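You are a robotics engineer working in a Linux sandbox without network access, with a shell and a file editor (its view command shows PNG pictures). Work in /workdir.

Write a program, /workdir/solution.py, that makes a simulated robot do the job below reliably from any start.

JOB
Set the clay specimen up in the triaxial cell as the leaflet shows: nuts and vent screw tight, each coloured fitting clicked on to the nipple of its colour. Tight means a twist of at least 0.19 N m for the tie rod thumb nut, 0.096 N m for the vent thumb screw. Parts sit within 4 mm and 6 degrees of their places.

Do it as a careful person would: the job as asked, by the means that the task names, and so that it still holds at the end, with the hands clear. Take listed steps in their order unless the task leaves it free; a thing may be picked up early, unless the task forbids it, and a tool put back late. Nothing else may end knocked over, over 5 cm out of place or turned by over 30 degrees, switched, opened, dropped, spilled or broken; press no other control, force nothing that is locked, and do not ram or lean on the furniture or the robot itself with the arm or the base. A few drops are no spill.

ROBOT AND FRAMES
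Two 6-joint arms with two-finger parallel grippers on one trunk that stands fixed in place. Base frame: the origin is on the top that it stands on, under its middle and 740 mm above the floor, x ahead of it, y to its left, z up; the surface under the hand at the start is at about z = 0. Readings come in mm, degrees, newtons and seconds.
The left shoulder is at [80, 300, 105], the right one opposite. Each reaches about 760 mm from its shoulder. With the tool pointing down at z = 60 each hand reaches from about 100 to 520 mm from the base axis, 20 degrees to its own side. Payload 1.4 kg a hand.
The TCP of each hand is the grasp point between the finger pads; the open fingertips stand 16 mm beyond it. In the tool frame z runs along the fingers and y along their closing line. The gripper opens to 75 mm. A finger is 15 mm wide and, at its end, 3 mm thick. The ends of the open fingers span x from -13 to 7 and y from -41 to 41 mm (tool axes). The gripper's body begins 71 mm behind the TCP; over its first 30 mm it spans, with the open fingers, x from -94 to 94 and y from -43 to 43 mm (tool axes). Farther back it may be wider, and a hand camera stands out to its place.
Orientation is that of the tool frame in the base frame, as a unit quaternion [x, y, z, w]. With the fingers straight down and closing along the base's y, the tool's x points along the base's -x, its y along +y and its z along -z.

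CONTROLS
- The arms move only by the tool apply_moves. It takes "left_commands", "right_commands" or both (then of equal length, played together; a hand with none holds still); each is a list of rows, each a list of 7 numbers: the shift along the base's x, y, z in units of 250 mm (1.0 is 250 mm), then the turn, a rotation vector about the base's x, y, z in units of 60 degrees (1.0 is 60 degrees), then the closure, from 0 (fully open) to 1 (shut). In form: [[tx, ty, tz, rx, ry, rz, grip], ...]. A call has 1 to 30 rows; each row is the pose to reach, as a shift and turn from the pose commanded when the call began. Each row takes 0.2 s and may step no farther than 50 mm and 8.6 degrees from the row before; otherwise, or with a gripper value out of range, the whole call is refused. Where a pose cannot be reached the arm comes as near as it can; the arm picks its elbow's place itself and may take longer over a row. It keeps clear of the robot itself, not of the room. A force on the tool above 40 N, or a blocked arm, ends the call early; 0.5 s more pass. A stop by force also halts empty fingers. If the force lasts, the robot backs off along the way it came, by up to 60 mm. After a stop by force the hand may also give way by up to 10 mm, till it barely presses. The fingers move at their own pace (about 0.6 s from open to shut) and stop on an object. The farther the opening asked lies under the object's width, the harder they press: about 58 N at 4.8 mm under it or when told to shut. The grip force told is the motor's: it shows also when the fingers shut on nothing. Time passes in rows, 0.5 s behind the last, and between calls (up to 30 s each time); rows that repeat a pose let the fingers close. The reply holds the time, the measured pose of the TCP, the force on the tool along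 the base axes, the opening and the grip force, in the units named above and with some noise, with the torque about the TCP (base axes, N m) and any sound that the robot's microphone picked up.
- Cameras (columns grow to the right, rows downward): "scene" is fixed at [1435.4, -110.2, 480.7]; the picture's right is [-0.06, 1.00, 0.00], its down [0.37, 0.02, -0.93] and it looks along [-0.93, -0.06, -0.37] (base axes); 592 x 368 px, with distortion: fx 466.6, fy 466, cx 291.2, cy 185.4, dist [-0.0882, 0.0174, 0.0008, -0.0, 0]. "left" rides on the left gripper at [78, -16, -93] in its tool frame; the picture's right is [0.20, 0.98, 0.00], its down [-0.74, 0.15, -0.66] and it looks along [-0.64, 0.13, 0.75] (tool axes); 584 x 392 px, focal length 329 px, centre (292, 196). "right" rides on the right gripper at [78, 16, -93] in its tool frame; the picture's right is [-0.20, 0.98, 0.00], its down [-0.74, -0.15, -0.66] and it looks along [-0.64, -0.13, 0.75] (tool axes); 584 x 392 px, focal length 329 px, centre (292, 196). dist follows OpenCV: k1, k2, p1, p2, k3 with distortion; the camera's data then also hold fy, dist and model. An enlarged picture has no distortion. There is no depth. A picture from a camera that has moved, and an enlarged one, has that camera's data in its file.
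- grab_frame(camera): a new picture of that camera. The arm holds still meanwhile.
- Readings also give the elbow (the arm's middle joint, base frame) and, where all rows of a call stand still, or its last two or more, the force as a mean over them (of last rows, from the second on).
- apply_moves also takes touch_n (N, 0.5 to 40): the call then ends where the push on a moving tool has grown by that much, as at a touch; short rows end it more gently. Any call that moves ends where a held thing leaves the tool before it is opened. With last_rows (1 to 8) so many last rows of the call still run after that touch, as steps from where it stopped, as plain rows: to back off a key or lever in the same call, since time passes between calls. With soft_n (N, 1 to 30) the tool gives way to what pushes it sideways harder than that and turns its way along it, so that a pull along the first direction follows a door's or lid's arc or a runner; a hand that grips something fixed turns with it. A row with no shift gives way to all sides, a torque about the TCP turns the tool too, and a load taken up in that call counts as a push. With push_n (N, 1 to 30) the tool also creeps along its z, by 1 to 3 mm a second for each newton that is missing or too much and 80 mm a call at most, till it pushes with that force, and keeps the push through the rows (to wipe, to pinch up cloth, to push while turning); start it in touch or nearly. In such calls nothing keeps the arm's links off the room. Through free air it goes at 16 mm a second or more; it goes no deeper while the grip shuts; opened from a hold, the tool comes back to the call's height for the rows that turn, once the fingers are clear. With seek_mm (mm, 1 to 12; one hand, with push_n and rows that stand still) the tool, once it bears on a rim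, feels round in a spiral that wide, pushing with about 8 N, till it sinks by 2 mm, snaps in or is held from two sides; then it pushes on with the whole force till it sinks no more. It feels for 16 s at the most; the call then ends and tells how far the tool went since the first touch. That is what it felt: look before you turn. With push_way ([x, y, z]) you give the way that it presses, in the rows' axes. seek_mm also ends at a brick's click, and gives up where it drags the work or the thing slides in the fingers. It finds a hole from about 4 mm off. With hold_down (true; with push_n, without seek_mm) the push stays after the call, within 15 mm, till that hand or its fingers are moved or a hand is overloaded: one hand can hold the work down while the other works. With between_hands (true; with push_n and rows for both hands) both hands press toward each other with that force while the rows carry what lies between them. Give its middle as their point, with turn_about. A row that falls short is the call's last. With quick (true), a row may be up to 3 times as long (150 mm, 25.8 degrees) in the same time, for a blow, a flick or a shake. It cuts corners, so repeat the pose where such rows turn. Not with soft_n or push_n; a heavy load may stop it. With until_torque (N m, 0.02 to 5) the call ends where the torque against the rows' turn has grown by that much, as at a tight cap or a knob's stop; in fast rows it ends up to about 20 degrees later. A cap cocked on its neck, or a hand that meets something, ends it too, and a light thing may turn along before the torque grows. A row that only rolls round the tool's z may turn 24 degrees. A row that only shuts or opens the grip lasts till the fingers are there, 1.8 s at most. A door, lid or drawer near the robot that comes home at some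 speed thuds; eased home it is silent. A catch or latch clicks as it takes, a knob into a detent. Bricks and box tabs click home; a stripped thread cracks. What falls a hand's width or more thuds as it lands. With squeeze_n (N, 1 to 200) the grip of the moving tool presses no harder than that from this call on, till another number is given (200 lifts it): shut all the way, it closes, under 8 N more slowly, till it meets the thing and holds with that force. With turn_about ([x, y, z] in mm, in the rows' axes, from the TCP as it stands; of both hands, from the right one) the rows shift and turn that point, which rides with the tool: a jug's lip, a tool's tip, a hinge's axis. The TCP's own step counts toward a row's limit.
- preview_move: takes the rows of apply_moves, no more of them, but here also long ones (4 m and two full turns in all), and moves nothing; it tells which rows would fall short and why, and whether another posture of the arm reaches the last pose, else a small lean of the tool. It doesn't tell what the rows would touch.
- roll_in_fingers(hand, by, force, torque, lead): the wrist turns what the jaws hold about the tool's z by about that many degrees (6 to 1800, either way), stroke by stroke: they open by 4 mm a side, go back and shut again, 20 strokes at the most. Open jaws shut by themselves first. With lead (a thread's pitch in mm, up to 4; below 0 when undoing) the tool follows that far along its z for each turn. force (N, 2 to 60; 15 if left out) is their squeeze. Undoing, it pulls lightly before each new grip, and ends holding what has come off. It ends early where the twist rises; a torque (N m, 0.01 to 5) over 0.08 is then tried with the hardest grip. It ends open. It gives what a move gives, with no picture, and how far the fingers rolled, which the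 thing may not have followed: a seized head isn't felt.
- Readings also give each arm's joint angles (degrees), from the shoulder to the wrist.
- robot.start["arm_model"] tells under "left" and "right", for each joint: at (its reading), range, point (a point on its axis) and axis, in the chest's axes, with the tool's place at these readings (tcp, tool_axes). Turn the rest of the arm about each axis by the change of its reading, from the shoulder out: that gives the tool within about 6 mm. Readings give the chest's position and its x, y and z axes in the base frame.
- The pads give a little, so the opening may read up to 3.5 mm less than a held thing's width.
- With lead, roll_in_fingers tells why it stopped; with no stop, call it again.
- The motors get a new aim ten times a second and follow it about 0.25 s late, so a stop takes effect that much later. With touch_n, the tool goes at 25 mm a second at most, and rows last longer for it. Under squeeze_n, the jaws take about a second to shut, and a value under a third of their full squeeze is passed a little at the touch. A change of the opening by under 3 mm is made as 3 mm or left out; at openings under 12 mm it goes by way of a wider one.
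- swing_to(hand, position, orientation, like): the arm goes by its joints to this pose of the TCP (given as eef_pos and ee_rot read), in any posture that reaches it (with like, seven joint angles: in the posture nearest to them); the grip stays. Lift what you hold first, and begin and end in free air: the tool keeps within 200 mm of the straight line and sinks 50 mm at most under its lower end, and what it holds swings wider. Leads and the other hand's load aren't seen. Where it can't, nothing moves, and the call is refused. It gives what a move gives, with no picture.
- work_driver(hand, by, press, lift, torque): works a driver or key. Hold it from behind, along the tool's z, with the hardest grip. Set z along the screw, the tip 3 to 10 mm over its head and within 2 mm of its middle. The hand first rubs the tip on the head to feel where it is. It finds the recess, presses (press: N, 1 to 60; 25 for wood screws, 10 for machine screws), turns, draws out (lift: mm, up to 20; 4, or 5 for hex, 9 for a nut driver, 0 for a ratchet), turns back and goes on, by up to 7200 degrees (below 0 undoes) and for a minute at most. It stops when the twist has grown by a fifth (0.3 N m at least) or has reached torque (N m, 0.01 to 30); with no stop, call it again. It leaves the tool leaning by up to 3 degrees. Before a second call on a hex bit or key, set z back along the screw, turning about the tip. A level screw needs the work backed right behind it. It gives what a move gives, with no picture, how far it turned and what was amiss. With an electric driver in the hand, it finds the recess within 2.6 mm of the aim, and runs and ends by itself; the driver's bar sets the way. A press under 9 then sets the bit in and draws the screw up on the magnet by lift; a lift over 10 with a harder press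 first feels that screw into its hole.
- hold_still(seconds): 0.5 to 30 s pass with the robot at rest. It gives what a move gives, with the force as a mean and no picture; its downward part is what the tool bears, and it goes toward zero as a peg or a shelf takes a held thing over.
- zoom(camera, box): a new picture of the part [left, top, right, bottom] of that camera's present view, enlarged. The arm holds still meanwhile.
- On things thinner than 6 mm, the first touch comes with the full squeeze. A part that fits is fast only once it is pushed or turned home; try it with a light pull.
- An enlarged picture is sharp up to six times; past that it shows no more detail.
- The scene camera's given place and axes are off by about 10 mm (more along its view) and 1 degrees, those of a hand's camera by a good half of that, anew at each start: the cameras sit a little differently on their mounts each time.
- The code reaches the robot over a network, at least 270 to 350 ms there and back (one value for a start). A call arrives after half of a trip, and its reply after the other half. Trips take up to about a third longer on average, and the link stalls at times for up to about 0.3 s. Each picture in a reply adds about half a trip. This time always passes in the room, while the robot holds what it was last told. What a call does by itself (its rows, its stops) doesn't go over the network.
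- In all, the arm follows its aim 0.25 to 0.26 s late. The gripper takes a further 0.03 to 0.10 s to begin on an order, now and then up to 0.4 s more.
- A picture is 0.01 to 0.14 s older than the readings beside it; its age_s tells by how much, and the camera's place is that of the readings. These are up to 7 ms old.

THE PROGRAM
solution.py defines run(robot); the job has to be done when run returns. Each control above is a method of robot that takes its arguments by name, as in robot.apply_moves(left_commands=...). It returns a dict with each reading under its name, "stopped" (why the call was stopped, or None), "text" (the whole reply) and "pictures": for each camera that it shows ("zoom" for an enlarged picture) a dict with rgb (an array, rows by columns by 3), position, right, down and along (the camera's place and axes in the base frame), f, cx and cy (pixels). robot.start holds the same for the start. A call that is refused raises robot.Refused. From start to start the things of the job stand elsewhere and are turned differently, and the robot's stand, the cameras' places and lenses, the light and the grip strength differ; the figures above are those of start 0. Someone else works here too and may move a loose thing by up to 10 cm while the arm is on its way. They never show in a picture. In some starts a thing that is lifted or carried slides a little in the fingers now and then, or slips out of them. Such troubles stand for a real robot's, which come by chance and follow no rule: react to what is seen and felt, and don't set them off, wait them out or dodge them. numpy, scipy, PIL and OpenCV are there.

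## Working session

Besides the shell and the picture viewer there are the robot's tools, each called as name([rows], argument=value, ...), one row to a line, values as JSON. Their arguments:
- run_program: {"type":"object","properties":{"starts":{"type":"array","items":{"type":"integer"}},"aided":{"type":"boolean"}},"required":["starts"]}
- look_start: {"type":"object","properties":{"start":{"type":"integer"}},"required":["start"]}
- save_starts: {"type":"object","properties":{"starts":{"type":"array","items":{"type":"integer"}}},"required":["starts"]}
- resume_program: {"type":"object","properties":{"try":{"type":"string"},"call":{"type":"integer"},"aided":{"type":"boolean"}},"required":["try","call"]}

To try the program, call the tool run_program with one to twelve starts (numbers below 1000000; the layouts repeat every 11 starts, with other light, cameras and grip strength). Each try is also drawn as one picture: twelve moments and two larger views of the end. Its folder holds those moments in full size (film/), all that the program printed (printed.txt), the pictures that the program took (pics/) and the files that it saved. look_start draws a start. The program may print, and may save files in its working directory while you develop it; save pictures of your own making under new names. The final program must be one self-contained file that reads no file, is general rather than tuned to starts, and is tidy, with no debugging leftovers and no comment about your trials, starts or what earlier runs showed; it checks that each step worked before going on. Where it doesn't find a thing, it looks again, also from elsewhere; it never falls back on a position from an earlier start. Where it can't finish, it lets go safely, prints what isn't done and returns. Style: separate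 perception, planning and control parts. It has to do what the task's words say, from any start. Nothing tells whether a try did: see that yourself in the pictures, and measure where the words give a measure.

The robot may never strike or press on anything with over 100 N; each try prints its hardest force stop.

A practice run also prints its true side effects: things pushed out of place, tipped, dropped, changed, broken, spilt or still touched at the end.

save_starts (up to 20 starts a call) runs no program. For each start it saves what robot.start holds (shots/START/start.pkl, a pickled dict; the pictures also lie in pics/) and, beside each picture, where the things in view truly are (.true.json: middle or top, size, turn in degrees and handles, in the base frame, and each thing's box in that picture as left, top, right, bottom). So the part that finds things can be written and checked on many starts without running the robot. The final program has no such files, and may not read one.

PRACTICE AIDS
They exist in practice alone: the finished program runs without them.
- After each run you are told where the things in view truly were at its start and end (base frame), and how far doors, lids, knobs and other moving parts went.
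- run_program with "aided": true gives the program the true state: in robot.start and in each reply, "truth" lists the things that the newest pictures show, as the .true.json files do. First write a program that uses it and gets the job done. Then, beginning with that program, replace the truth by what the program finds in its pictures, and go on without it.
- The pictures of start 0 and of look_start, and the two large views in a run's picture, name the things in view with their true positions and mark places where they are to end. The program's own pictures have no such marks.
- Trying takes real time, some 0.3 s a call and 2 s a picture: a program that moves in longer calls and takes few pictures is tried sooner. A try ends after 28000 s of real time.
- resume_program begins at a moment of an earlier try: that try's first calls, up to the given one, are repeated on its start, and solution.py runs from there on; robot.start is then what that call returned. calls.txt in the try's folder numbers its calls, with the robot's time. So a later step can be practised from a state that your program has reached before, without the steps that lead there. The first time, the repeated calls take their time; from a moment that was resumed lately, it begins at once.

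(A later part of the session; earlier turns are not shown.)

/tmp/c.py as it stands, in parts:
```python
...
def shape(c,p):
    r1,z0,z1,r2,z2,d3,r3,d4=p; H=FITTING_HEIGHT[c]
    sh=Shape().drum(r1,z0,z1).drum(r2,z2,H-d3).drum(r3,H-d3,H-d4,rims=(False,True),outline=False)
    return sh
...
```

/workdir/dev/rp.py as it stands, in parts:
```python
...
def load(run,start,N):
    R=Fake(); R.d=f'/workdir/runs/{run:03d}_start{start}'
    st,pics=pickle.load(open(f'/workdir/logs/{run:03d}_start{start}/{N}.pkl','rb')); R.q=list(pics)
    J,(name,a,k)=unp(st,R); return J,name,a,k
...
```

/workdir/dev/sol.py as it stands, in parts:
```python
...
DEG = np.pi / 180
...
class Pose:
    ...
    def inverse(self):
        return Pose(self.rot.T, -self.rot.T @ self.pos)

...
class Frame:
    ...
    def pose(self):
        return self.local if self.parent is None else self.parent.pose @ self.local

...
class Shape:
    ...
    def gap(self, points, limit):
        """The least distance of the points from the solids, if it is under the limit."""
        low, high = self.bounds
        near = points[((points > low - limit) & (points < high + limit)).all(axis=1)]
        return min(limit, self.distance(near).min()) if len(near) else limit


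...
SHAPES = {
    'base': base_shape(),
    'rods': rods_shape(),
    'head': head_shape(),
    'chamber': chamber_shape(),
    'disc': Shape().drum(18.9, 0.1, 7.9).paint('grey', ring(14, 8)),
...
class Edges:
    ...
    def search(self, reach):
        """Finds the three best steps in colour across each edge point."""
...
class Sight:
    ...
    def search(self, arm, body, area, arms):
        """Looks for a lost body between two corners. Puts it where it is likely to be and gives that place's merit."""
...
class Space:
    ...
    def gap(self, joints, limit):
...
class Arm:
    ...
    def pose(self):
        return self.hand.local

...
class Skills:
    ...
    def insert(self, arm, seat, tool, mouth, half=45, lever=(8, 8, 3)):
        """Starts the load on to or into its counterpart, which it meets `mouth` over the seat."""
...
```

run_program(starts=[385,386,387,388,389,390,380,381,382,383], aided=true)

```text
start 385: the program ran to its end; ended at 745 s after 469 calls; force stops 0; side effects: none; picture: runs/075_start385/film.png
truly, at the start (base frame, mm): triaxial cell base middle [466.0, -96.0, 99.0], turned 136.0 degrees; porous disc middle [789.0, -250.0, 20.0], turned 145.0 degrees; porous disc middle [732.0, -209.0, 20.0], turned 145.0 degrees; triaxial specimen middle [587.0, -209.0, 38.0], turned 117.0 degrees; loading pad middle [675.0, -169.0, 24.0], turned 145.0 degrees; cell chamber middle [508.0, -280.0, 71.0], turned 135.0 degrees; cell head middle [676.0, -386.0, 18.0], turned 129.0 degrees; loading ram middle [81.0, 65.0, 53.0], turned 146.0 degrees; tie rod thumb nut middle [232.0, -38.0, 16.0], turned 146.0 degrees; tie rod thumb nut middle [182.0, -4.0, 16.0], turned 146.0 degrees; tie rod thumb nut middle [133.0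, 30.0, 16.0], turned 146.0 degrees; vent thumb screw middle [121.0, 123.0, 35.0], turned 146.0 degrees; cell line coupler middle [354.0, 198.0, 17.0], turned 131.0 degrees; back line coupler middle [445.0, 121.0, 17.0], turned 154.0 degrees; pore pressure sensor middle [304.0, 159.0, 25.0], turned 124.0 degrees; leaflet middle [481.0, -502.0, 133.0], turned 136.0 degrees
truly, at the end (base frame, mm): triaxial cell base middle [466.0, -96.0, 99.0], turned 136.0 degrees; porous disc middle [448.0, -116.0, 126.0], turned 137.0 degrees; porous disc middle [448.0, -116.0, 42.0], turned 138.0 degrees; triaxial specimen middle [449.0, -116.0, 84.0], turned 90.0 degrees; loading pad middle [448.0, -117.0, 138.0], turned 125.0 degrees; cell chamber middle [212.0, 201.0, 71.0], turned -159.0 degrees; cell head middle [676.0, -386.0, 18.0], turned 129.0 degrees; loading ram middle [81.0, 65.0, 53.0], turned 146.0 degrees; tie rod thumb nut middle [232.0, -38.0, 16.0], turned 146.0 degrees; tie rod thumb nut middle [182.0, -4.0, 16.0], turned 146.0 degrees; tie rod thumb nut middle [133.0, 30.0, 16.0], turned 146.0 degrees; vent thumb screw middle [121.0, 123.0, 35.0], turned 146.0 degrees; cell line coupler middle [354.0, 198.0, 17.0], turned 131.0 degrees; back line coupler middle [445.0, 121.0, 17.0], turned 154.0 degrees; pore pressure sensor middle [304.0, 159.0, 25.0], turned 124.0 degrees; leaflet middle [481.0, -502.0, 133.0], turned 136.0 degrees

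start 386: the program ran to its end; ended at 710 s after 438 calls; force stops 0; side effects: none; picture: runs/075_start386/film.png
truly, at the start (base frame, mm): triaxial cell base middle [415.0, -95.0, 99.0], turned 145.0 degrees; porous disc middle [787.0, -209.0, 20.0], turned 143.0 degrees; porous disc middle [731.0, -167.0, 20.0], turned 143.0 degrees; triaxial specimen middle [572.0, -151.0, 38.0], turned 125.0 degrees; loading pad middle [674.0, -125.0, 24.0], turned 143.0 degrees; cell chamber middle [501.0, -281.0, 71.0], turned 145.0 degrees; cell head middle [666.0, -387.0, 18.0], turned 167.0 degrees; tie rod washer middle [304.0, 45.0, 19.0], turned 153.0 degrees; loading ram middle [110.0, 66.0, 53.0], turned 153.0 degrees; tie rod thumb nut middle [272.0, -17.0, 16.0], turned 153.0 degrees; tie rod thumb nut middle [219.0, 10.0, 16.0], turned 153.0 degrees; tie rod thumb nut middle [165.0, 38.0, 16.0], turned 153.0 degrees; vent thumb screw middle [142.0, 128.0, 35.0], turned 153.0 degrees; cell line coupler middle [318.0, 226.0, 17.0], turned 124.0 degrees; back line coupler middle [432.0, 111.0, 17.0], turned 152.0 degrees; pore pressure sensor middle [330.0, 132.0, 25.0], turned 168.0 degrees
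truly, at the end (base frame, mm): triaxial cell base middle [414.0, -95.0, 99.0], turned 145.0 degrees; porous disc middle [400.0, -118.0, 126.0], turned 141.0 degrees; porous disc middle [399.0, -117.0, 42.0], turned 138.0 degrees; triaxial specimen middle [400.0, -117.0, 84.0], turned 81.0 degrees; loading pad middle [399.0, -117.0, 138.0], turned 137.0 degrees; cell chamber middle [212.0, 217.0, 71.0], turned -147.0 degrees; cell head middle [666.0, -387.0, 18.0], turned 167.0 degrees; tie rod washer middle [304.0, 45.0, 19.0], turned 153.0 degrees; loading ram middle [110.0, 66.0, 53.0], turned 153.0 degrees; tie rod thumb nut middle [272.0, -17.0, 16.0], turned 153.0 degrees; tie rod thumb nut middle [219.0, 10.0, 16.0], turned 153.0 degrees; tie rod thumb nut middle [165.0, 38.0, 16.0], turned 153.0 degrees; vent thumb screw middle [142.0, 128.0, 35.0], turned 153.0 degrees; cell line coupler middle [318.0, 226.0, 17.0], turned 124.0 degrees; back line coupler middle [432.0, 111.0, 17.0], turned 152.0 degrees; pore pressure sensor middle [330.0, 132.0, 25.0], turned 168.0 degrees

start 387: the program ran to its end; ended at 594 s after 386 calls; force stops 0; side effects: none; picture: runs/075_start387/film.png
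truly, at the start (base frame, mm): triaxial cell base middle [426.0, -92.0, 99.0], turned 124.0 degrees; porous disc middle [779.0, -273.0, 20.0], turned 120.0 degrees; porous disc middle [744.0, -212.0, 20.0], turned 120.0 degrees; triaxial specimen middle [645.0, -62.0, 38.0], turned 151.0 degrees; loading pad middle [708.0, -152.0, 24.0], turned 120.0 degrees; cell chamber middle [547.0, -238.0, 71.0], turned 146.0 degrees; cell head middle [644.0, -351.0, 18.0], turned 137.0 degrees; loading ram middle [128.0, 158.0, 53.0], turned 122.0 degrees; tie rod thumb nut middle [225.0, 4.0, 16.0], turned 122.0 degrees; tie rod thumb nut middle [193.0, 54.0, 16.0], turned 122.0 degrees; tie rod thumb nut middle [161.0, 105.0, 16.0], turned 122.0 degrees; vent thumb screw middle [187.0, 195.0, 35.0], turned 122.0 degrees; cell line coupler middle [343.0, 177.0, 17.0], turned 109.0 degrees; back line coupler middle [444.0, 130.0, 17.0], turned 118.0 degrees; pore pressure sensor middle [444.0, 197.0, 25.0], turned 135.0 degrees; leaflet middle [446.0, -515.0, 133.0], turned 129.0 degrees
truly, at the end (base frame, mm): triaxial cell base middle [426.0, -92.0, 99.0], turned 124.0 degrees; porous disc middle [403.0, -108.0, 126.0], turned 99.0 degrees; porous disc middle [403.0, -108.0, 42.0], turned 99.0 degrees; triaxial specimen middle [403.0, -107.0, 84.0], turned 99.0 degrees; loading pad middle [403.0, -108.0, 138.0], turned 106.0 degrees; cell chamber middle [371.0, 82.0, 71.0], turned -180.0 degrees; cell head middle [644.0, -351.0, 18.0], turned 137.0 degrees; loading ram middle [128.0, 158.0, 53.0], turned 122.0 degrees; tie rod thumb nut middle [225.0, 4.0, 16.0], turned 122.0 degrees; tie rod thumb nut middle [193.0, 54.0, 16.0], turned 122.0 degrees; tie rod thumb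 nut middle [161.0, 105.0, 16.0], turned 122.0 degrees; vent thumb screw middle [187.0, 195.0, 35.0], turned 122.0 degrees; cell line coupler middle [343.0, 177.0, 17.0], turned 109.0 degrees; back line coupler middle [444.0, 130.0, 17.0], turned 118.0 degrees; pore pressure sensor middle [444.0, 197.0, 25.0], turned 135.0 degrees; leaflet middle [446.0, -515.0, 133.0], turned 129.0 degrees

start 388: the program ran to its end; ended at 597 s after 395 calls; force stops 0; side effects: none; picture: runs/075_start388/film.png
truly, at the start (base frame, mm): triaxial cell base middle [413.0, -122.0, 99.0], turned 147.0 degrees; porous disc middle [773.0, -315.0, 20.0], turned 117.0 degrees; porous disc middle [741.0, -253.0, 20.0], turned 117.0 degrees; triaxial specimen middle [631.0, -25.0, 38.0], turned 157.0 degrees; loading pad middle [710.0, -190.0, 24.0], turned 117.0 degrees; cell chamber middle [556.0, -274.0, 71.0], turned 143.0 degrees; cell head middle [644.0, -413.0, 18.0], turned 136.0 degrees; tie rod washer middle [306.0, 62.0, 19.0], turned 145.0 degrees; tie rod washer middle [257.0, 97.0, 19.0], turned 145.0 degrees; tie rod washer middle [208.0, 132.0, 19.0], turned 145.0 degrees; loading ram middle [117.0, 111.0, 53.0], turned 145.0 degrees; tie rod thumb nut middle [265.0, 5.0, 16.0], turned 145.0 degrees; tie rod thumb nut middle [216.0, 40.0, 16.0], turned 145.0 degrees; tie rod thumb nut middle [167.0, 75.0, 16.0], turned 145.0 degrees; vent thumb screw middle [158.0, 168.0, 35.0], turned 145.0 degrees; cell line coupler middle [350.0, 212.0, 17.0], turned 169.0 degrees
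truly, at the end (base frame, mm): triaxial cell base middle [413.0, -122.0, 99.0], turned 147.0 degrees; porous disc middle [398.0, -146.0, 126.0], turned 101.0 degrees; porous disc middle [399.0, -145.0, 42.0], turned 95.0 degrees; triaxial specimen middle [399.0, -145.0, 84.0], turned 135.0 degrees; loading pad middle [400.0, -145.0, 138.0], turned 125.0 degrees; cell chamber middle [269.0, 199.0, 71.0], turned -159.0 degrees; cell head middle [644.0, -413.0, 18.0], turned 136.0 degrees; tie rod washer middle [306.0, 62.0, 19.0], turned 145.0 degrees; tie rod washer middle [257.0, 97.0, 19.0], turned 145.0 degrees; tie rod washer middle [208.0, 132.0, 19.0], turned 145.0 degrees; loading ram middle [117.0, 111.0, 53.0], turned 145.0 degrees; tie rod thumb nut middle [265.0, 5.0, 16.0], turned 145.0 degrees; tie rod thumb nut middle [216.0, 40.0, 16.0], turned 145.0 degrees; tie rod thumb nut middle [167.0, 75.0, 16.0], turned 145.0 degrees; vent thumb screw middle [158.0, 168.0, 35.0], turned 145.0 degrees; cell line coupler middle [350.0, 212.0, 17.0], turned 169.0 degrees

start 389: the program ran to its end; ended at 592 s after 388 calls; force stops 0; side effects: none; picture: runs/075_start389/film.png
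truly, at the start (base frame, mm): triaxial cell base middle [431.0, -95.0, 99.0], turned 152.0 degrees; porous disc middle [746.0, -243.0, 20.0], turned 140.0 degrees; porous disc middle [692.0, -198.0, 20.0], turned 140.0 degrees; triaxial specimen middle [602.0, -16.0, 38.0], turned 128.0 degrees; loading pad middle [639.0, -153.0, 24.0], turned 140.0 degrees; cell chamber middle [578.0, -234.0, 71.0], turned 144.0 degrees; cell head middle [640.0, -374.0, 18.0], turned 136.0 degrees; tie rod washer middle [296.0, 60.0, 19.0], turned 162.0 degrees; loading ram middle [101.0, 49.0, 53.0], turned 162.0 degrees; tie rod thumb nut middle [274.0, -7.0, 16.0], turned 162.0 degrees; tie rod thumb nut middle [217.0, 11.0, 16.0], turned 162.0 degrees; tie rod thumb nut middle [160.0, 30.0, 16.0], turned 162.0 degrees; vent thumb screw middle [123.0, 116.0, 35.0], turned 162.0 degrees; cell line coupler middle [336.0, 165.0, 17.0], turned 133.0 degrees; back line coupler middle [461.0, 92.0, 17.0], turned 145.0 degrees; pore pressure sensor middle [421.0, 190.0, 25.0], turned 106.0 degrees
truly, at the end (base frame, mm): triaxial cell base middle [431.0, -95.0, 99.0], turned 152.0 degrees; porous disc middle [419.0, -120.0, 126.0], turned 129.0 degrees; porous disc middle [418.0, -119.0, 42.0], turned 117.0 degrees; triaxial specimen middle [418.0, -120.0, 84.0], turned 135.0 degrees; loading pad middle [418.0, -120.0, 138.0], turned 128.0 degrees; cell chamber middle [207.0, 215.0, 71.0], turned -157.0 degrees; cell head middle [640.0, -374.0, 18.0], turned 136.0 degrees; tie rod washer middle [296.0, 60.0, 19.0], turned 162.0 degrees; loading ram middle [101.0, 49.0, 53.0], turned 162.0 degrees; tie rod thumb nut middle [274.0, -7.0, 16.0], turned 162.0 degrees; tie rod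 thumb nut middle [217.0, 11.0, 16.0], turned 162.0 degrees; tie rod thumb nut middle [160.0, 30.0, 16.0], turned 162.0 degrees; vent thumb screw middle [123.0, 116.0, 35.0], turned 162.0 degrees; cell line coupler middle [336.0, 165.0, 17.0], turned 133.0 degrees; back line coupler middle [461.0, 92.0, 17.0], turned 145.0 degrees; pore pressure sensor middle [421.0, 190.0, 25.0], turned 106.0 degrees

start 390: the program ran to its end; ended at 645 s after 430 calls; force stops 0; side effects: none; picture: runs/075_start390/film.png
truly, at the start (base frame, mm): triaxial cell base middle [421.0, -128.0, 99.0], turned 131.0 degrees; porous disc middle [762.0, -256.0, 20.0], turned 133.0 degrees; porous disc middle [714.0, -205.0, 20.0], turned 133.0 degrees; triaxial specimen middle [589.0, 15.0, 38.0], turned 127.0 degrees; loading pad middle [667.0, -154.0, 24.0], turned 133.0 degrees; cell chamber middle [569.0, -240.0, 71.0], turned 134.0 degrees; cell head middle [663.0, -366.0, 18.0], turned 135.0 degrees; tie rod washer middle [317.0, 29.0, 19.0], turned 144.0 degrees; loading ram middle [128.0, 81.0, 53.0], turned 144.0 degrees; tie rod thumb nut middle [275.0, -27.0, 16.0], turned 144.0 degrees; tie rod thumb nut middle [227.0, 8.0, 16.0], turned 144.0 degrees; tie rod thumb nut middle [178.0, 44.0, 16.0], turned 144.0 degrees; vent thumb screw middle [170.0, 137.0, 35.0], turned 144.0 degrees; cell line coupler middle [444.0, 171.0, 17.0], turned 120.0 degrees; back line coupler middle [428.0, 120.0, 17.0], turned 149.0 degrees; pore pressure sensor middle [389.0, 59.0, 25.0], turned 164.0 degrees
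truly, at the end (base frame, mm): triaxial cell base middle [421.0, -128.0, 99.0], turned 131.0 degrees; porous disc middle [400.0, -147.0, 126.0], turned 133.0 degrees; porous disc middle [400.0, -146.0, 42.0], turned 132.0 degrees; triaxial specimen middle [400.0, -146.0, 84.0], turned 74.0 degrees; loading pad middle [400.0, -146.0, 138.0], turned 107.0 degrees; cell chamber middle [330.0, 173.0, 71.0], turned 175.0 degrees; cell head middle [663.0, -366.0, 18.0], turned 135.0 degrees; tie rod washer middle [317.0, 29.0, 19.0], turned 144.0 degrees; loading ram middle [128.0, 81.0, 53.0], turned 144.0 degrees; tie rod thumb nut middle [275.0, -27.0, 16.0], turned 144.0 degrees; tie rod thumb nut middle [227.0, 8.0, 16.0], turned 144.0 degrees; tie rod thumb nut middle [178.0, 44.0, 16.0], turned 144.0 degrees; vent thumb screw middle [170.0, 137.0, 35.0], turned 144.0 degrees; cell line coupler middle [444.0, 171.0, 17.0], turned 120.0 degrees; back line coupler middle [428.0, 120.0, 17.0], turned 149.0 degrees; pore pressure sensor middle [389.0, 59.0, 25.0], turned 164.0 degrees

start 380: the program ran to its end; ended at 593 s after 385 calls; force stops 0; side effects: none; picture: runs/075_start380/film.png
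truly, at the start (base frame, mm): triaxial cell base middle [417.0, -126.0, 99.0], turned 128.0 degrees; porous disc middle [762.0, -222.0, 20.0], turned 134.0 degrees; porous disc middle [713.0, -172.0, 20.0], turned 134.0 degrees; triaxial specimen middle [569.0, -25.0, 38.0], turned 160.0 degrees; loading pad middle [664.0, -122.0, 24.0], turned 134.0 degrees; cell chamber middle [469.0, -301.0, 71.0], turned 129.0 degrees; cell head middle [667.0, -357.0, 18.0], turned 128.0 degrees; tie rod washer middle [275.0, -2.0, 19.0], turned 143.0 degrees; tie rod washer middle [227.0, 34.0, 19.0], turned 143.0 degrees; tie rod washer middle [179.0, 70.0, 19.0], turned 143.0 degrees; loading ram middle [87.0, 52.0, 53.0], turned 143.0 degrees; tie rod thumb nut middle [233.0, -58.0, 16.0], turned 143.0 degrees; tie rod thumb nut middle [185.0, -22.0, 16.0], turned 143.0 degrees; tie rod thumb nut middle [137.0, 14.0, 16.0], turned 143.0 degrees; vent thumb screw middle [129.0, 108.0, 35.0], turned 143.0 degrees; cell line coupler middle [273.0, 183.0, 17.0], turned 134.0 degrees
truly, at the end (base frame, mm): triaxial cell base middle [417.0, -126.0, 99.0], turned 128.0 degrees; porous disc middle [396.0, -143.0, 126.0], turned 105.0 degrees; porous disc middle [395.0, -143.0, 42.0], turned 106.0 degrees; triaxial specimen middle [396.0, -142.0, 84.0], turned 106.0 degrees; loading pad middle [396.0, -143.0, 138.0], turned 70.0 degrees; cell chamber middle [615.0, -499.0, 71.0], turned 97.0 degrees; cell head middle [667.0, -357.0, 18.0], turned 128.0 degrees; tie rod washer middle [275.0, -2.0, 19.0], turned 143.0 degrees; tie rod washer middle [227.0, 34.0, 19.0], turned 143.0 degrees; tie rod washer middle [179.0, 70.0, 19.0], turned 143.0 degrees; loading ram middle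 [87.0, 52.0, 53.0], turned 143.0 degrees; tie rod thumb nut middle [233.0, -58.0, 16.0], turned 143.0 degrees; tie rod thumb nut middle [185.0, -22.0, 16.0], turned 143.0 degrees; tie rod thumb nut middle [137.0, 14.0, 16.0], turned 143.0 degrees; vent thumb screw middle [129.0, 108.0, 35.0], turned 143.0 degrees; cell line coupler middle [273.0, 183.0, 17.0], turned 134.0 degrees

start 381: the program ran to its end; ended at 1318 s after 975 calls; force stops 0; side effects: none; picture: runs/075_start381/film.png
truly, at the start (base frame, mm): triaxial cell base middle [396.0, -94.0, 99.0], turned 130.0 degrees; porous disc middle [800.0, -287.0, 20.0], turned 144.0 degrees; porous disc middle [743.0, -246.0, 20.0], turned 144.0 degrees; triaxial specimen middle [616.0, -8.0, 38.0], turned 105.0 degrees; loading pad middle [687.0, -205.0, 24.0], turned 144.0 degrees; cell chamber middle [530.0, -196.0, 71.0], turned 130.0 degrees; cell head middle [659.0, -379.0, 18.0], turned 158.0 degrees; loading ram middle [116.0, 144.0, 53.0], turned 143.0 degrees; tie rod thumb nut middle [261.0, 35.0, 16.0], turned 143.0 degrees; tie rod thumb nut middle [213.0, 71.0, 16.0], turned 143.0 degrees; tie rod thumb nut middle [165.0, 107.0, 16.0], turned 143.0 degrees; vent thumb screw middle [158.0, 200.0, 35.0], turned 143.0 degrees; cell line coupler middle [378.0, 212.0, 17.0], turned 168.0 degrees; back line coupler middle [458.0, 135.0, 17.0], turned 129.0 degrees; pore pressure sensor middle [414.0, 156.0, 25.0], turned 102.0 degrees; leaflet middle [440.0, -541.0, 133.0], turned 137.0 degrees
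truly, at the end (base frame, mm): triaxial cell base middle [396.0, -94.0, 99.0], turned 130.0 degrees; porous disc middle [617.0, -128.0, 4.0], turned 176.0 degrees; porous disc middle [619.0, -235.0, 20.0], turned 157.0 degrees; triaxial specimen middle [542.0, 7.0, 38.0], turned 135.0 degrees; loading pad middle [368.0, -193.0, 30.0], turned -156.0 degrees; cell chamber middle [152.0, -56.0, 71.0], turned 165.0 degrees; cell head middle [659.0, -379.0, 18.0], turned 158.0 degrees; loading ram middle [116.0, 144.0, 53.0], turned 143.0 degrees; tie rod thumb nut middle [261.0, 35.0, 16.0], turned 143.0 degrees; tie rod thumb nut middle [213.0, 71.0, 16.0], turned 143.0 degrees; tie rod thumb nut middle [165.0, 107.0, 16.0], turned 143.0 degrees; vent thumb screw middle [158.0, 200.0, 35.0], turned 143.0 degrees; cell line coupler middle [378.0, 212.0, 17.0], turned 168.0 degrees; back line coupler middle [458.0, 135.0, 17.0], turned 129.0 degrees; pore pressure sensor middle [414.0, 156.0, 25.0], turned 102.0 degrees; leaflet middle [440.0, -541.0, 133.0], turned 137.0 degrees
Stopped: the disc could not be gripped. Not done: the lower disc, the specimen, the upper disc, the loading pad

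start 382: the program ran to its end; ended at 616 s after 422 calls; force stops 0; side effects: none; picture: runs/075_start382/film.png
truly, at the start (base frame, mm): triaxial cell base middle [474.0, -62.0, 99.0], turned 146.0 degrees; porous disc middle [753.0, -283.0, 20.0], turned 108.0 degrees; porous disc middle [732.0, -216.0, 20.0], turned 108.0 degrees; triaxial specimen middle [621.0, -118.0, 38.0], turned 127.0 degrees; loading pad middle [710.0, -150.0, 24.0], turned 108.0 degrees; cell chamber middle [551.0, -231.0, 71.0], turned 127.0 degrees; cell head middle [614.0, -384.0, 18.0], turned 127.0 degrees; tie rod washer middle [277.0, 39.0, 19.0], turned 121.0 degrees; loading ram middle [124.0, 159.0, 53.0], turned 121.0 degrees; tie rod thumb nut middle [217.0, 3.0, 16.0], turned 121.0 degrees; tie rod thumb nut middle [186.0, 54.0, 16.0], turned 121.0 degrees; tie rod thumb nut middle [155.0, 106.0, 16.0], turned 121.0 degrees; vent thumb screw middle [184.0, 195.0, 35.0], turned 121.0 degrees; cell line coupler middle [431.0, 169.0, 17.0], turned 155.0 degrees; back line coupler middle [408.0, 122.0, 17.0], turned 147.0 degrees; pore pressure sensor middle [345.0, 168.0, 25.0], turned 110.0 degrees
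truly, at the end (base frame, mm): triaxial cell base middle [473.0, -62.0, 99.0], turned 146.0 degrees; porous disc middle [458.0, -86.0, 126.0], turned 93.0 degrees; porous disc middle [458.0, -84.0, 42.0], turned 87.0 degrees; triaxial specimen middle [458.0, -85.0, 84.0], turned 87.0 degrees; loading pad middle [459.0, -86.0, 138.0], turned 124.0 degrees; cell chamber middle [374.0, 54.0, 71.0], turned 163.0 degrees; cell head middle [614.0, -384.0, 18.0], turned 127.0 degrees; loading ram middle [124.0, 159.0, 53.0], turned 121.0 degrees; tie rod thumb nut middle [217.0, 3.0, 16.0], turned 121.0 degrees; tie rod thumb nut middle [186.0, 54.0, 16.0], turned 121.0 degrees; tie rod thumb nut middle [155.0, 106.0, 16.0], turned 121.0 degrees; vent thumb screw middle [184.0, 195.0, 35.0], turned 121.0 degrees; cell line coupler middle [431.0, 169.0, 17.0], turned 155.0 degrees; back line coupler middle [408.0, 122.0, 17.0], turned 147.0 degrees; pore pressure sensor middle [345.0, 168.0, 25.0], turned 110.0 degrees; leaflet middle [420.0, -516.0, 133.0], turned 130.0 degrees

start 383: the program ran to its end; ended at 597 s after 401 calls; force stops 0; side effects: none; picture: runs/075_start383/film.png
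truly, at the start (base frame, mm): triaxial cell base middle [413.0, -98.0, 99.0], turned 143.0 degrees; porous disc middle [802.0, -278.0, 20.0], turned 129.0 degrees; porous disc middle [758.0, -223.0, 20.0], turned 129.0 degrees; triaxial specimen middle [641.0, -69.0, 38.0], turned 147.0 degrees; loading pad middle [714.0, -169.0, 24.0], turned 129.0 degrees; cell chamber middle [509.0, -277.0, 71.0], turned 97.0 degrees; cell head middle [656.0, -381.0, 18.0], turned 139.0 degrees; tie rod washer middle [286.0, 21.0, 19.0], turned 116.0 degrees; tie rod washer middle [259.0, 74.0, 19.0], turned 116.0 degrees; loading ram middle [142.0, 152.0, 53.0], turned 116.0 degrees; tie rod thumb nut middle [224.0, -11.0, 16.0], turned 116.0 degrees; tie rod thumb nut middle [197.0, 43.0, 16.0], turned 116.0 degrees; tie rod thumb nut middle [170.0, 97.0, 16.0], turned 116.0 degrees; vent thumb screw middle [205.0, 183.0, 35.0], turned 116.0 degrees; cell line coupler middle [342.0, 178.0, 17.0], turned 156.0 degrees; back line coupler middle [411.0, 121.0, 17.0], turned 103.0 degrees
truly, at the end (base frame, mm): triaxial cell base middle [413.0, -98.0, 99.0], turned 143.0 degrees; porous disc middle [397.0, -121.0, 126.0], turned 140.0 degrees; porous disc middle [397.0, -121.0, 42.0], turned 140.0 degrees; triaxial specimen middle [398.0, -121.0, 84.0], turned 116.0 degrees; loading pad middle [397.0, -121.0, 138.0], turned 135.0 degrees; cell chamber middle [493.0, 66.0, 71.0], turned 128.0 degrees; cell head middle [656.0, -381.0, 18.0], turned 139.0 degrees; tie rod washer middle [286.0, 21.0, 19.0], turned 116.0 degrees; tie rod washer middle [259.0, 74.0, 19.0], turned 116.0 degrees; loading ram middle [142.0, 152.0, 53.0], turned 116.0 degrees; tie rod thumb nut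 middle [224.0, -11.0, 16.0], turned 116.0 degrees; tie rod thumb nut middle [197.0, 43.0, 16.0], turned 116.0 degrees; tie rod thumb nut middle [170.0, 97.0, 16.0], turned 116.0 degrees; vent thumb screw middle [205.0, 183.0, 35.0], turned 116.0 degrees; cell line coupler middle [342.0, 178.0, 17.0], turned 156.0 degrees; back line coupler middle [411.0, 121.0, 17.0], turned 103.0 degrees
```

```bash
cd /workdir; python3 - <<'EOF'
import re,glob,numpy as np
A=[]
for f in sorted(glob.glob('logs/075_*/log.txt')):
    for l in open(f):
        m=re.search(r'OFF (\w+) after eye(\w+) believed \[(.*?)\] true \[(.*?)\]',l)
        if m: A.append((m[2]=='True',*map(float,m[3].split()),*map(float,m[4].split())))
A=np.array(A); print(len(A),A[:,0].mean()); print('believed',A[:,1:3].mean(0),A[:,1:3].std(0)); print('true',A[:,3:].mean(0),A[:,3:].std(0),np.hypot(*A[:,3:].T).max())
EOF
grep -E '!!!|## end|Traceback|left the tool' logs/075_*/log.txt | cut -c1-230
```

```text
36 1.0
believed [ 0.31944444 -0.05555556] [0.56951219 0.53147826]
true [ 0.54444444 -0.275     ] [0.71119791 0.58470078] 2.009975124224178
logs/075_start380/log.txt:## end t593 c385 real593 cpu88
logs/075_start381/log.txt:  !!! the disc could not be gripped pile_disc>pile>install>put_on_pile>bring>fetch 
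logs/075_start381/log.txt:  !!! the disc could not be gripped pile_disc>pile>install>put_on_pile>bring>fetch 
logs/075_start381/log.txt:  !!! the disc could not be gripped pile_disc>pile>install>put_on_pile>bring>fetch 
logs/075_start381/log.txt:  !!! the disc could not be gripped pile_disc>pile>install>put_on_pile>bring>fetch 
logs/075_start381/log.txt:  !!! the disc could not be gripped pile_disc>pile>install>put_on_pile>bring>fetch 
logs/075_start381/log.txt:  !!! the disc could not be gripped pile_disc>pile>install>put_on_pile>bring>fetch 
logs/075_start381/log.txt:## end t1318 c975 real1376 cpu151
logs/075_start382/log.txt:## end t616 c422 real710 cpu74
logs/075_start383/log.txt:## end t597 c401 real630 cpu83
logs/075_start385/log.txt:  call78 t152 stopped in row 3 (right hand): the held thing left the tool
logs/075_start385/log.txt:  !!! the chamber slipped out of the fingers park>stand>go>travel>follow>play>play>pause>feel_load 
logs/075_start385/log.txt:## end t745 c469 real744 cpu106
logs/075_start386/log.txt:## end t710 c438 real718 cpu108
logs/075_start387/log.txt:## end t594 c386 real688 cpu97
logs/075_start388/log.txt:## end t597 c395 real784 cpu75
logs/075_start389/log.txt:## end t592 c388 real728 cpu82
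logs/075_start390/log.txt:  call210 t349 stopped in row 6 (right hand): the held thing left the tool
logs/075_start390/log.txt:  !!! the specimen slipped out of the fingers pile>install>put_on_pile>stack>go>travel>follow>play>play>pause>feel_load 
logs/075_start390/log.txt:## end t645 c430 real802 cpu96
```

```bash
cd /workdir; awk '/## pile_disc\(38.0,\) try0/,/## pile_disc\(38.0,\) try2/' logs/075_start381/log.txt | cut -c1-200 | head -70
```

```text
## pile_disc(38.0,) try0 t232 c128 real427
  slide 0.55 az6 t49 [ 740.6 -243. ],145->[ 612.8 -230.2],157
  at r[ 661.6 -206.3   51.6] miss[ 0.4 -1.5 -4.7] c130 w44.1 
  look#11 c133 True [0.82] 1s hand[-1.5  0.4  1.4][-0.   0.1  0.1] rest[-0.6  0.1 -0.2]-0
  settle 0.7 0.6,-0.3,-0.3
  shut 22.8 miss[2.5 0.1 0. ] F24.0
  close_on rest az6 t49 True
  settle 0.9 
  released rest at [ 613.4 -230.5    0. ] off[ 0.7 -0.2  0. ] t255
  look#12 c142 True [0.81] 1s hand[-1.1 -0.7 -0.5][-0.2 -0.  -0.2] rest[-0.9 -2.2  0. ]0
  at r[ 558.9 -255.6   85.8] miss[-1.8  0.4 -4. ] c144 w74.9 
  search#13 c158 0.92 [0.95] 3s disc[ 0.1  0.1 -0.2]0E[-3.2  2.7 -0.2]
  at r[ 650.8 -260.5   63.4] miss[-4.3  2.1 -1.7] c160 w53.9 
  look#14 c163 True [0.84] 1s hand[-1.3 -0.1  1.4][-0.1 -0.2 -0.2] disc[ 0.7 -0.4  0.7]-0E[-2.4  2.3  0.5]
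  settle 3.5 0.6,-0.8 1.3,0.8,0.1 1.3,0.8,0.2 1.3,-0.1,0.2 -0.2,-0.6,-3.4
  shut 36.8 miss[-0.2 -0.5 -3.2] F13.3
  close_on disc az6 t47 True
  in_hand#15 c172  [] 0s grasp[-0.5 -0.1 -0.4][-0.2 -0.1  0. ]
  at r[ 605.9 -130.3   34.8] miss[-3.  -2.7 -3.8] c173 w36.8 
  in_hand#16 c174  [] 0s grasp[-0.2 -0.   0. ][ 0.   0.1 -0. ]
  settle 0.9 0.6,-1.3,0.8 -0.2,-0.0,-0.8
  press 1.5 miss[1.3 0.4 1.4] F[0.5 0.4 0.2] tilt48/47 0.1,0.0,0.7 -0.2,-0.0,0.1 0.0,0.0,-0.2 0.0,0.1,0.0 0.7,0.3,0.5 1.1,0.5,1.4
  press 0 miss[ 0.5 -0.3  0.9] F[ 5.3  2.4 -0.3] tilt47/47 
  released disc at [ 615.5 -125.3    0. ] off[ 0.5 -0.3  0. ] t315
  HANDY
  at r[ 381.5 -240.1  165.9] miss[-0.5  1.4  1.3] c189 w74.9 
  search#17 c203 0.87 [0.93] 3s disc[-1.3 -0.2 -0. ]-174E[-2.8  2.6 -0. ]
  at r[ 594.3 -138.8   47.7] miss[-1.4 -2.7 -1.8] c205 w53.9 
  look#18 c208 True [0.9] 1s hand[-1.  -0.1  0.6][-0.3 -0.5  0.2] disc[-0.1  0.  -0.1]-0E[-2.9  2.6 -0.1]
  settle 1.0 ,-1.5,-1.0 1.8,0.1,0.9 1.0,0.8,0.6 0.6,0.7,0.2 -0.0,0.7,-0.7
  shut 36.8 miss[ 0.3  1.1 -0.8] F13.2
  close_on disc az30 t45 True
  in_hand#19 c217  [] 0s grasp[0.4 0.1 0. ][-0.5 -0.6  0. ]
  at r[ 608.8 -115.5   39.5] miss[-1.3 -1.7 -1.1] c218 w36.8 
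  in_hand#20 c219  [] 0s grasp[ 0.2  0.1 -0. ][-0.  -0.1 -0. ]
  settle 1.8 .2 -0.7,-0.3,-2.5 0.1,-0.5,-1.8 0.1,-0.5,-1.8 -0.2,-0.1,-1.8
  press 1.5 miss[-1.4 -0.2 -0.1] F[-1.9  0.2  1.4] tilt45/45 -0.2,-0.1,-0.3 -0.2,-0.1,0.9 0.2,0.0,2.0 -0.3,0.5,1.7 0.2,0.5,1.9 -0.2,0.4,1.5
  press 0 miss[-1.5 -0.4  0.4] F[-1.6 -0.4  0.8] tilt45/45 
  released disc at [ 613.5 -110.4    0. ] off[-1.5 -0.4  0. ] t374
  HANDY
  at r[ 322.5 -266.8  203.1] miss[ 2.4 -1.1  1.9] c237 w74.5 
  search#21 c251 0.91 [0.96] 3s disc[-0.8 -1.1  0. ]-6E[-2.3  2.6  0. ]
  at r[ 594.2 -126.7   46.4] miss[-1.2 -2.6 -3.1] c253 w53.5 
  look#22 c256 True [0.91] 1s hand[-1.3 -0.2  0.3][-0.2 -0.5  0.1] disc[-0.4  0.2 -0.1]0E[-2.7  2.8 -0.1]
  settle 1.6 .0,-1.2 1.2,-0.1,-1.3 1.3,0.1,-0.9 1.4,0.4,-1.4 1.3,0.4,-0.7
  shut 36.8 miss[ 1.2  0.4 -1.1] F12.1
  close_on disc az36 t45 True
  in_hand#23 c265  [] 0s grasp[ 0.3  0.1 -0.2][-0.3 -0.4  0. ]
  at r[ 609.9 -114.5   36.4] miss[-0.7 -1.1 -4.2] c266 w36.8 
  in_hand#24 c267  [] 0s grasp[0. 0. 0.][-0. -0.  0.]
  settle 0.9 1.1 0.7,-0.9,0.2 0.6,-0.9,-0.1 -0.7,-1.1,-1.4 -0.4,-0.4,-0.7
  press 1.5 miss[-0.6 -0.5  0.2] F[2.  0.1 1.1] tilt45/45 -0.4,-0.4,0.3 -0.1,-0.1,-0.6 0.0,1.1,-1.5 0.1,1.0,-0.8 0.1,1.0,0.1 -0.4,0.7,0.1
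  press 0 miss[-0.6 -0.6  0.7] F[ 7.1  2.  -0.2] tilt45/45 
  released disc at [ 614.4 -110.6    0. ] off[-0.6 -0.6  0. ] t433
  HANDY
  !!! the disc could not be gripped pile_disc>pile>install>put_on_pile>bring>fetch 
## pile_disc(38.0,) try1 t435 c283 real615
  at r[ 321.5 -265.2  201.5] miss[0.6 0.4 0.3] c285 w74.5 
  search#25 c299 0.91 [0.96] 3s disc[-0.6 -0.4  0. ]0E[-3.2  3.   0. ]
  at r[ 593.9 -123.1   47.8] miss[-1.8 -1.7 -2. ] c301 w53.5 
  look#26 c304 True [1.0] 1s hand[-0.6 -0.4  1. ][ 0.  -0.   0.2] disc[-0.4  0.  -0.2]0E[-3.6  3.  -0.2]
  settle 0.6 -0.2,-1.7,-0.7 0.5,0.4,-0.0
  shut 36.8 miss[ 1.6  1.1 -0.1] F13.0
  close_on disc az30 t43 True
  in_hand#27 c310  [] 0s grasp[0.1 0.1 0.4][-0.2  0.2  0. ]
  at r[ 610.1 -126.1   40.2] miss[-1.1  1.1 -1. ] c311 w36.8 
  in_hand#28 c312  [] 0s grasp[-0. -0.  0.][ 0. -0.  0.]
  settle 1.4 .0,0.5 0.1,1.1,0.2 -0.1,0.1,-1.4 -0.1,0.1,-1.5 -0.2,0.1,-1.3
  press 1.5 miss[ 0.3 -0.7 -0.2] F[-1.8  0.3  0.2] tilt44/44 -0.3,-0.0,-0.0 -0.4,-0.2,0.2 0.6,0.0,0.0 0.2,-0.1,-0.5 -0.3,-0.4,-0.8 0.1,-0.8,-0.4
  press 0 miss[-0.  -0.8  0.5] F[-1.1 -0.3  0.4] tilt44/44 
```

```bash
cd /workdir/dev; export OMP_NUM_THREADS=1; cat dry3.py | head -60; python3 - <<'EOF'
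import sys,pickle; sys.path.insert(0,'.')
import sol; from sol import *
np.set_printoptions(precision=0,suppress=True,linewidth=200)
D={}
G=[]
for s in range(11,22):
    W,cam,_=pickle.load(open(f'sw{s}.pkl','rb'))
    R=[b for b in W if b.parent is None and b.name!='trunk']
    for b in R: b.shape=SHAPES[b.name]; D.setdefault(b.name,[]).append([*b.pose.pos[:2],b.pose.yaw/DEG%360])
    g=sorted((round(min(a.shape.gap((a.pose.inverse()@b.pose)(b.shape.skin),99),b.shape.gap((b.pose.inverse()@a.pose)(a.shape.skin),99))),a.name,b.name) for i,a in enumerate(R) for b in R[:i])
    print(s%11,g[:5])
for n,v in D.items(): v=np.array(v); print(n,v.min(0),v.max(0),v.mean(0),v.std(0))
for n in('specimen','chamber','red','blue','yellow'): print(n,np.array(D[n])[:,:2].tolist().__repr__()[:0],np.array(D[n])[:,:2].round().astype(int).tolist())
EOF
```

```text
"""dry run with parts dropped at every step"""
import sys; sys.path.insert(0,'/workdir/dev')
import dry2
from dry2 import *
def fa(s,a,b): b.lost=False
Skills.find_again=fa
seed=int(next((x[2:] for x in sys.argv if x.startswith('-s')),0))
pk=Skills.pick; S={}
def pick(s,arm,grip):
    r=pk(s,arm,grip); b=grip.body
    if r and S['on'] and b.name not in('rest','head','chamber'):
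        S['on']=False; arm.part_with(None); others=[o for o in s.sight.bodies if o is not b]
        while 1:
            lean=rng.choice([*LEANS.get(b.name,(0,)),LEANS.get(b.name,(0,))[0]]); se=Search([],[b],others,lean)
            p=se.grounded(np.r_[arm.pose.pos[:2]+rng.normal(0,45,2),0,0][None])[0]
            b.place(upright(p[:3],rng.uniform(0,7))@se.rest)
            sk=b.pose(b.shape.skin)
            if s.plan.clearance(sk,[b]).min()>-1.5 and s.plan.inland(p)>-30: break
        gaps={o:o.shape.gap(o.pose.inverse()([b.footprint]),12) for o in others if o.name in FLAT_TOP}
        b.attach(min(gaps,key=gaps.get) if p[2]>3 else None); b.lost=True
        OUT.clear(); OUT.append(f'DROP {lean} {p[:3].round()} h{bearing(b.pose.axis)/DEG:.0f}'); arm.opening=0
        raise Trouble('slip')
    return r
Skills.pick=pick
wrap_(Skills,'make_handy',lambda s,a,r:OUT.append('HANDY'))
wrap_(Skills,'put_back',lambda s,a,r:OUT.append('BACK'))
for s in [int(x) for x in sys.argv[1:] if x[0]!='-']:
    J=setup(s); rng=np.random.default_rng(s+100*seed); print('== layout',s%11)
    for name,step,*args in J.steps()[4:]:
        if any(w in name for w in('running','tighten')): continue
        t=time.process_time(); OUT.clear(); err=''; S['on']=True
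        def f(*a):
            try: step(*a)
            except Exception as e:
                if str(e)!='slip': OUT.append('!'+str(e)); 
                if not isinstance(e,Trouble): traceback.print_exc()
                raise
        state={b:(b.local,b.parent) for b in J.sight.bodies}
        try: J.carry_out(f,*args)
        except Exception as e: err='FAILED'
        if V or err or any(o[0]=='!' for o in OUT): print(f"  {name[-14:]}: {time.process_time()-t:.0f}s"," ".join(OUT)[:170],err,flush=True)
        if err:
          try:
            for b,(l,p) in state.items(): b.local,b.parent,b.lost=l,p,False
            J.left.load=J.right.load=None; S["on"]=False; J.carry_out(step,*args)
          except Exception: break
0 [(31, 'chamber', 'base'), (35, 'rest', 'specimen'), (36, 'chamber', 'leaflet'), (42, 'red', 'yellow'), (43, 'chamber', 'specimen')]
1 [(35, 'rest', 'specimen'), (42, 'tray', 'base'), (48, 'yellow', 'tray'), (49, 'chamber', 'leaflet'), (51, 'leaflet', 'base')]
2 [(35, 'chamber', 'head'), (46, 'blue', 'yellow'), (56, 'leaflet', 'base'), (57, 'rest', 'head'), (60, 'rest', 'specimen')]
3 [(50, 'chamber', 'head'), (61, 'rest', 'head'), (66, 'red', 'yellow'), (68, 'blue', 'base'), (72, 'leaflet', 'head')]
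4 [(27, 'base', 'specimen'), (27, 'chamber', 'rest'), (39, 'chamber', 'head'), (56, 'tray', 'base'), (62, 'blue', 'base')]
5 [(27, 'yellow', 'tray'), (32, 'blue', 'red'), (44, 'chamber', 'head'), (46, 'tray', 'base'), (49, 'rest', 'head')]
6 [(20, 'blue', 'yellow'), (45, 'chamber', 'base'), (51, 'tray', 'base'), (52, 'rest', 'base'), (56, 'base', 'specimen')]
7 [(28, 'blue', 'yellow'), (38, 'chamber', 'base'), (45, 'red', 'yellow'), (57, 'chamber', 'rest'), (58, 'rest', 'head')]
8 [(28, 'rest', 'specimen'), (31, 'blue', 'red'), (32, 'chamber', 'base'), (51, 'chamber', 'head'), (55, 'base', 'specimen')]
9 [(39, 'blue', 'yellow'), (41, 'tray', 'base'), (57, 'blue', 'base'), (57, 'chamber', 'base'), (60, 'leaflet', 'head')]
10 [(38, 'tray', 'base'), (46, 'leaflet', 'base'), (50, 'chamber', 'head'), (50, 'red', 'yellow'), (60, 'chamber', 'leaflet')]
head [ 613. -410.  127.] [ 673. -357.  167.] [ 651. -379.  139.] [17. 14. 12.]
specimen [ 568. -208.    0.] [644.  10. 360.] [609. -68. 262.] [ 27.  63. 160.]
base [ 372. -152.  124.] [458. -83. 151.] [ 406. -122.  139.] [24. 18.  9.]
leaflet [ 367. -542.  124.] [ 477. -498.  143.] [ 427. -524.  133.] [33. 14.  6.]
rest [ 689. -249.  108.] [ 767. -160.  145.] [ 731. -211.  131.] [20. 26. 12.]
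tray [181. -21. 116.] [226.  69. 162.] [202.  25. 138.] [16. 27. 15.]
yellow [302.  53.   0.] [454. 188. 360.] [394. 152. 164.] [ 50.  36. 179.]
red [273. 163.   0.] [441. 229. 360.] [360. 191. 196.] [ 47.  23. 179.]
blue [399.  75.   0.] [490. 133. 360.] [438. 110. 131.] [ 26.  17. 173.]
chamber [ 465. -302.    0.] [ 574. -197.  360.] [ 529. -257.  196.] [ 32.  28. 179.]
specimen  [[584, -208], [570, -145], [643, -69], [628, -22], [600, -20], [586, 10], [568, -24], [613, -11], [621, -116], [638, -72], [644, -74]]
chamber  [[504, -279], [500, -275], [545, -245], [553, -271], [574, -238], [567, -244], [465, -302], [526, -197], [549, -229], [503, -280], [539, -268]]
red  [[353, 198], [315, 229], [341, 167], [348, 213], [336, 163], [441, 165], [273, 183], [379, 210], [432, 170], [342, 176], [399, 222]]
blue  [[443, 123], [430, 115], [443, 121], [453, 75], [461, 89], [425, 114], [399, 113], [458, 133], [408, 123], [410, 119], [490, 89]]
yellow  [[302, 160], [328, 135], [443, 188], [421, 165], [422, 187], [387, 53], [362, 130], [413, 154], [346, 169], [454, 160], [451, 173]]
```

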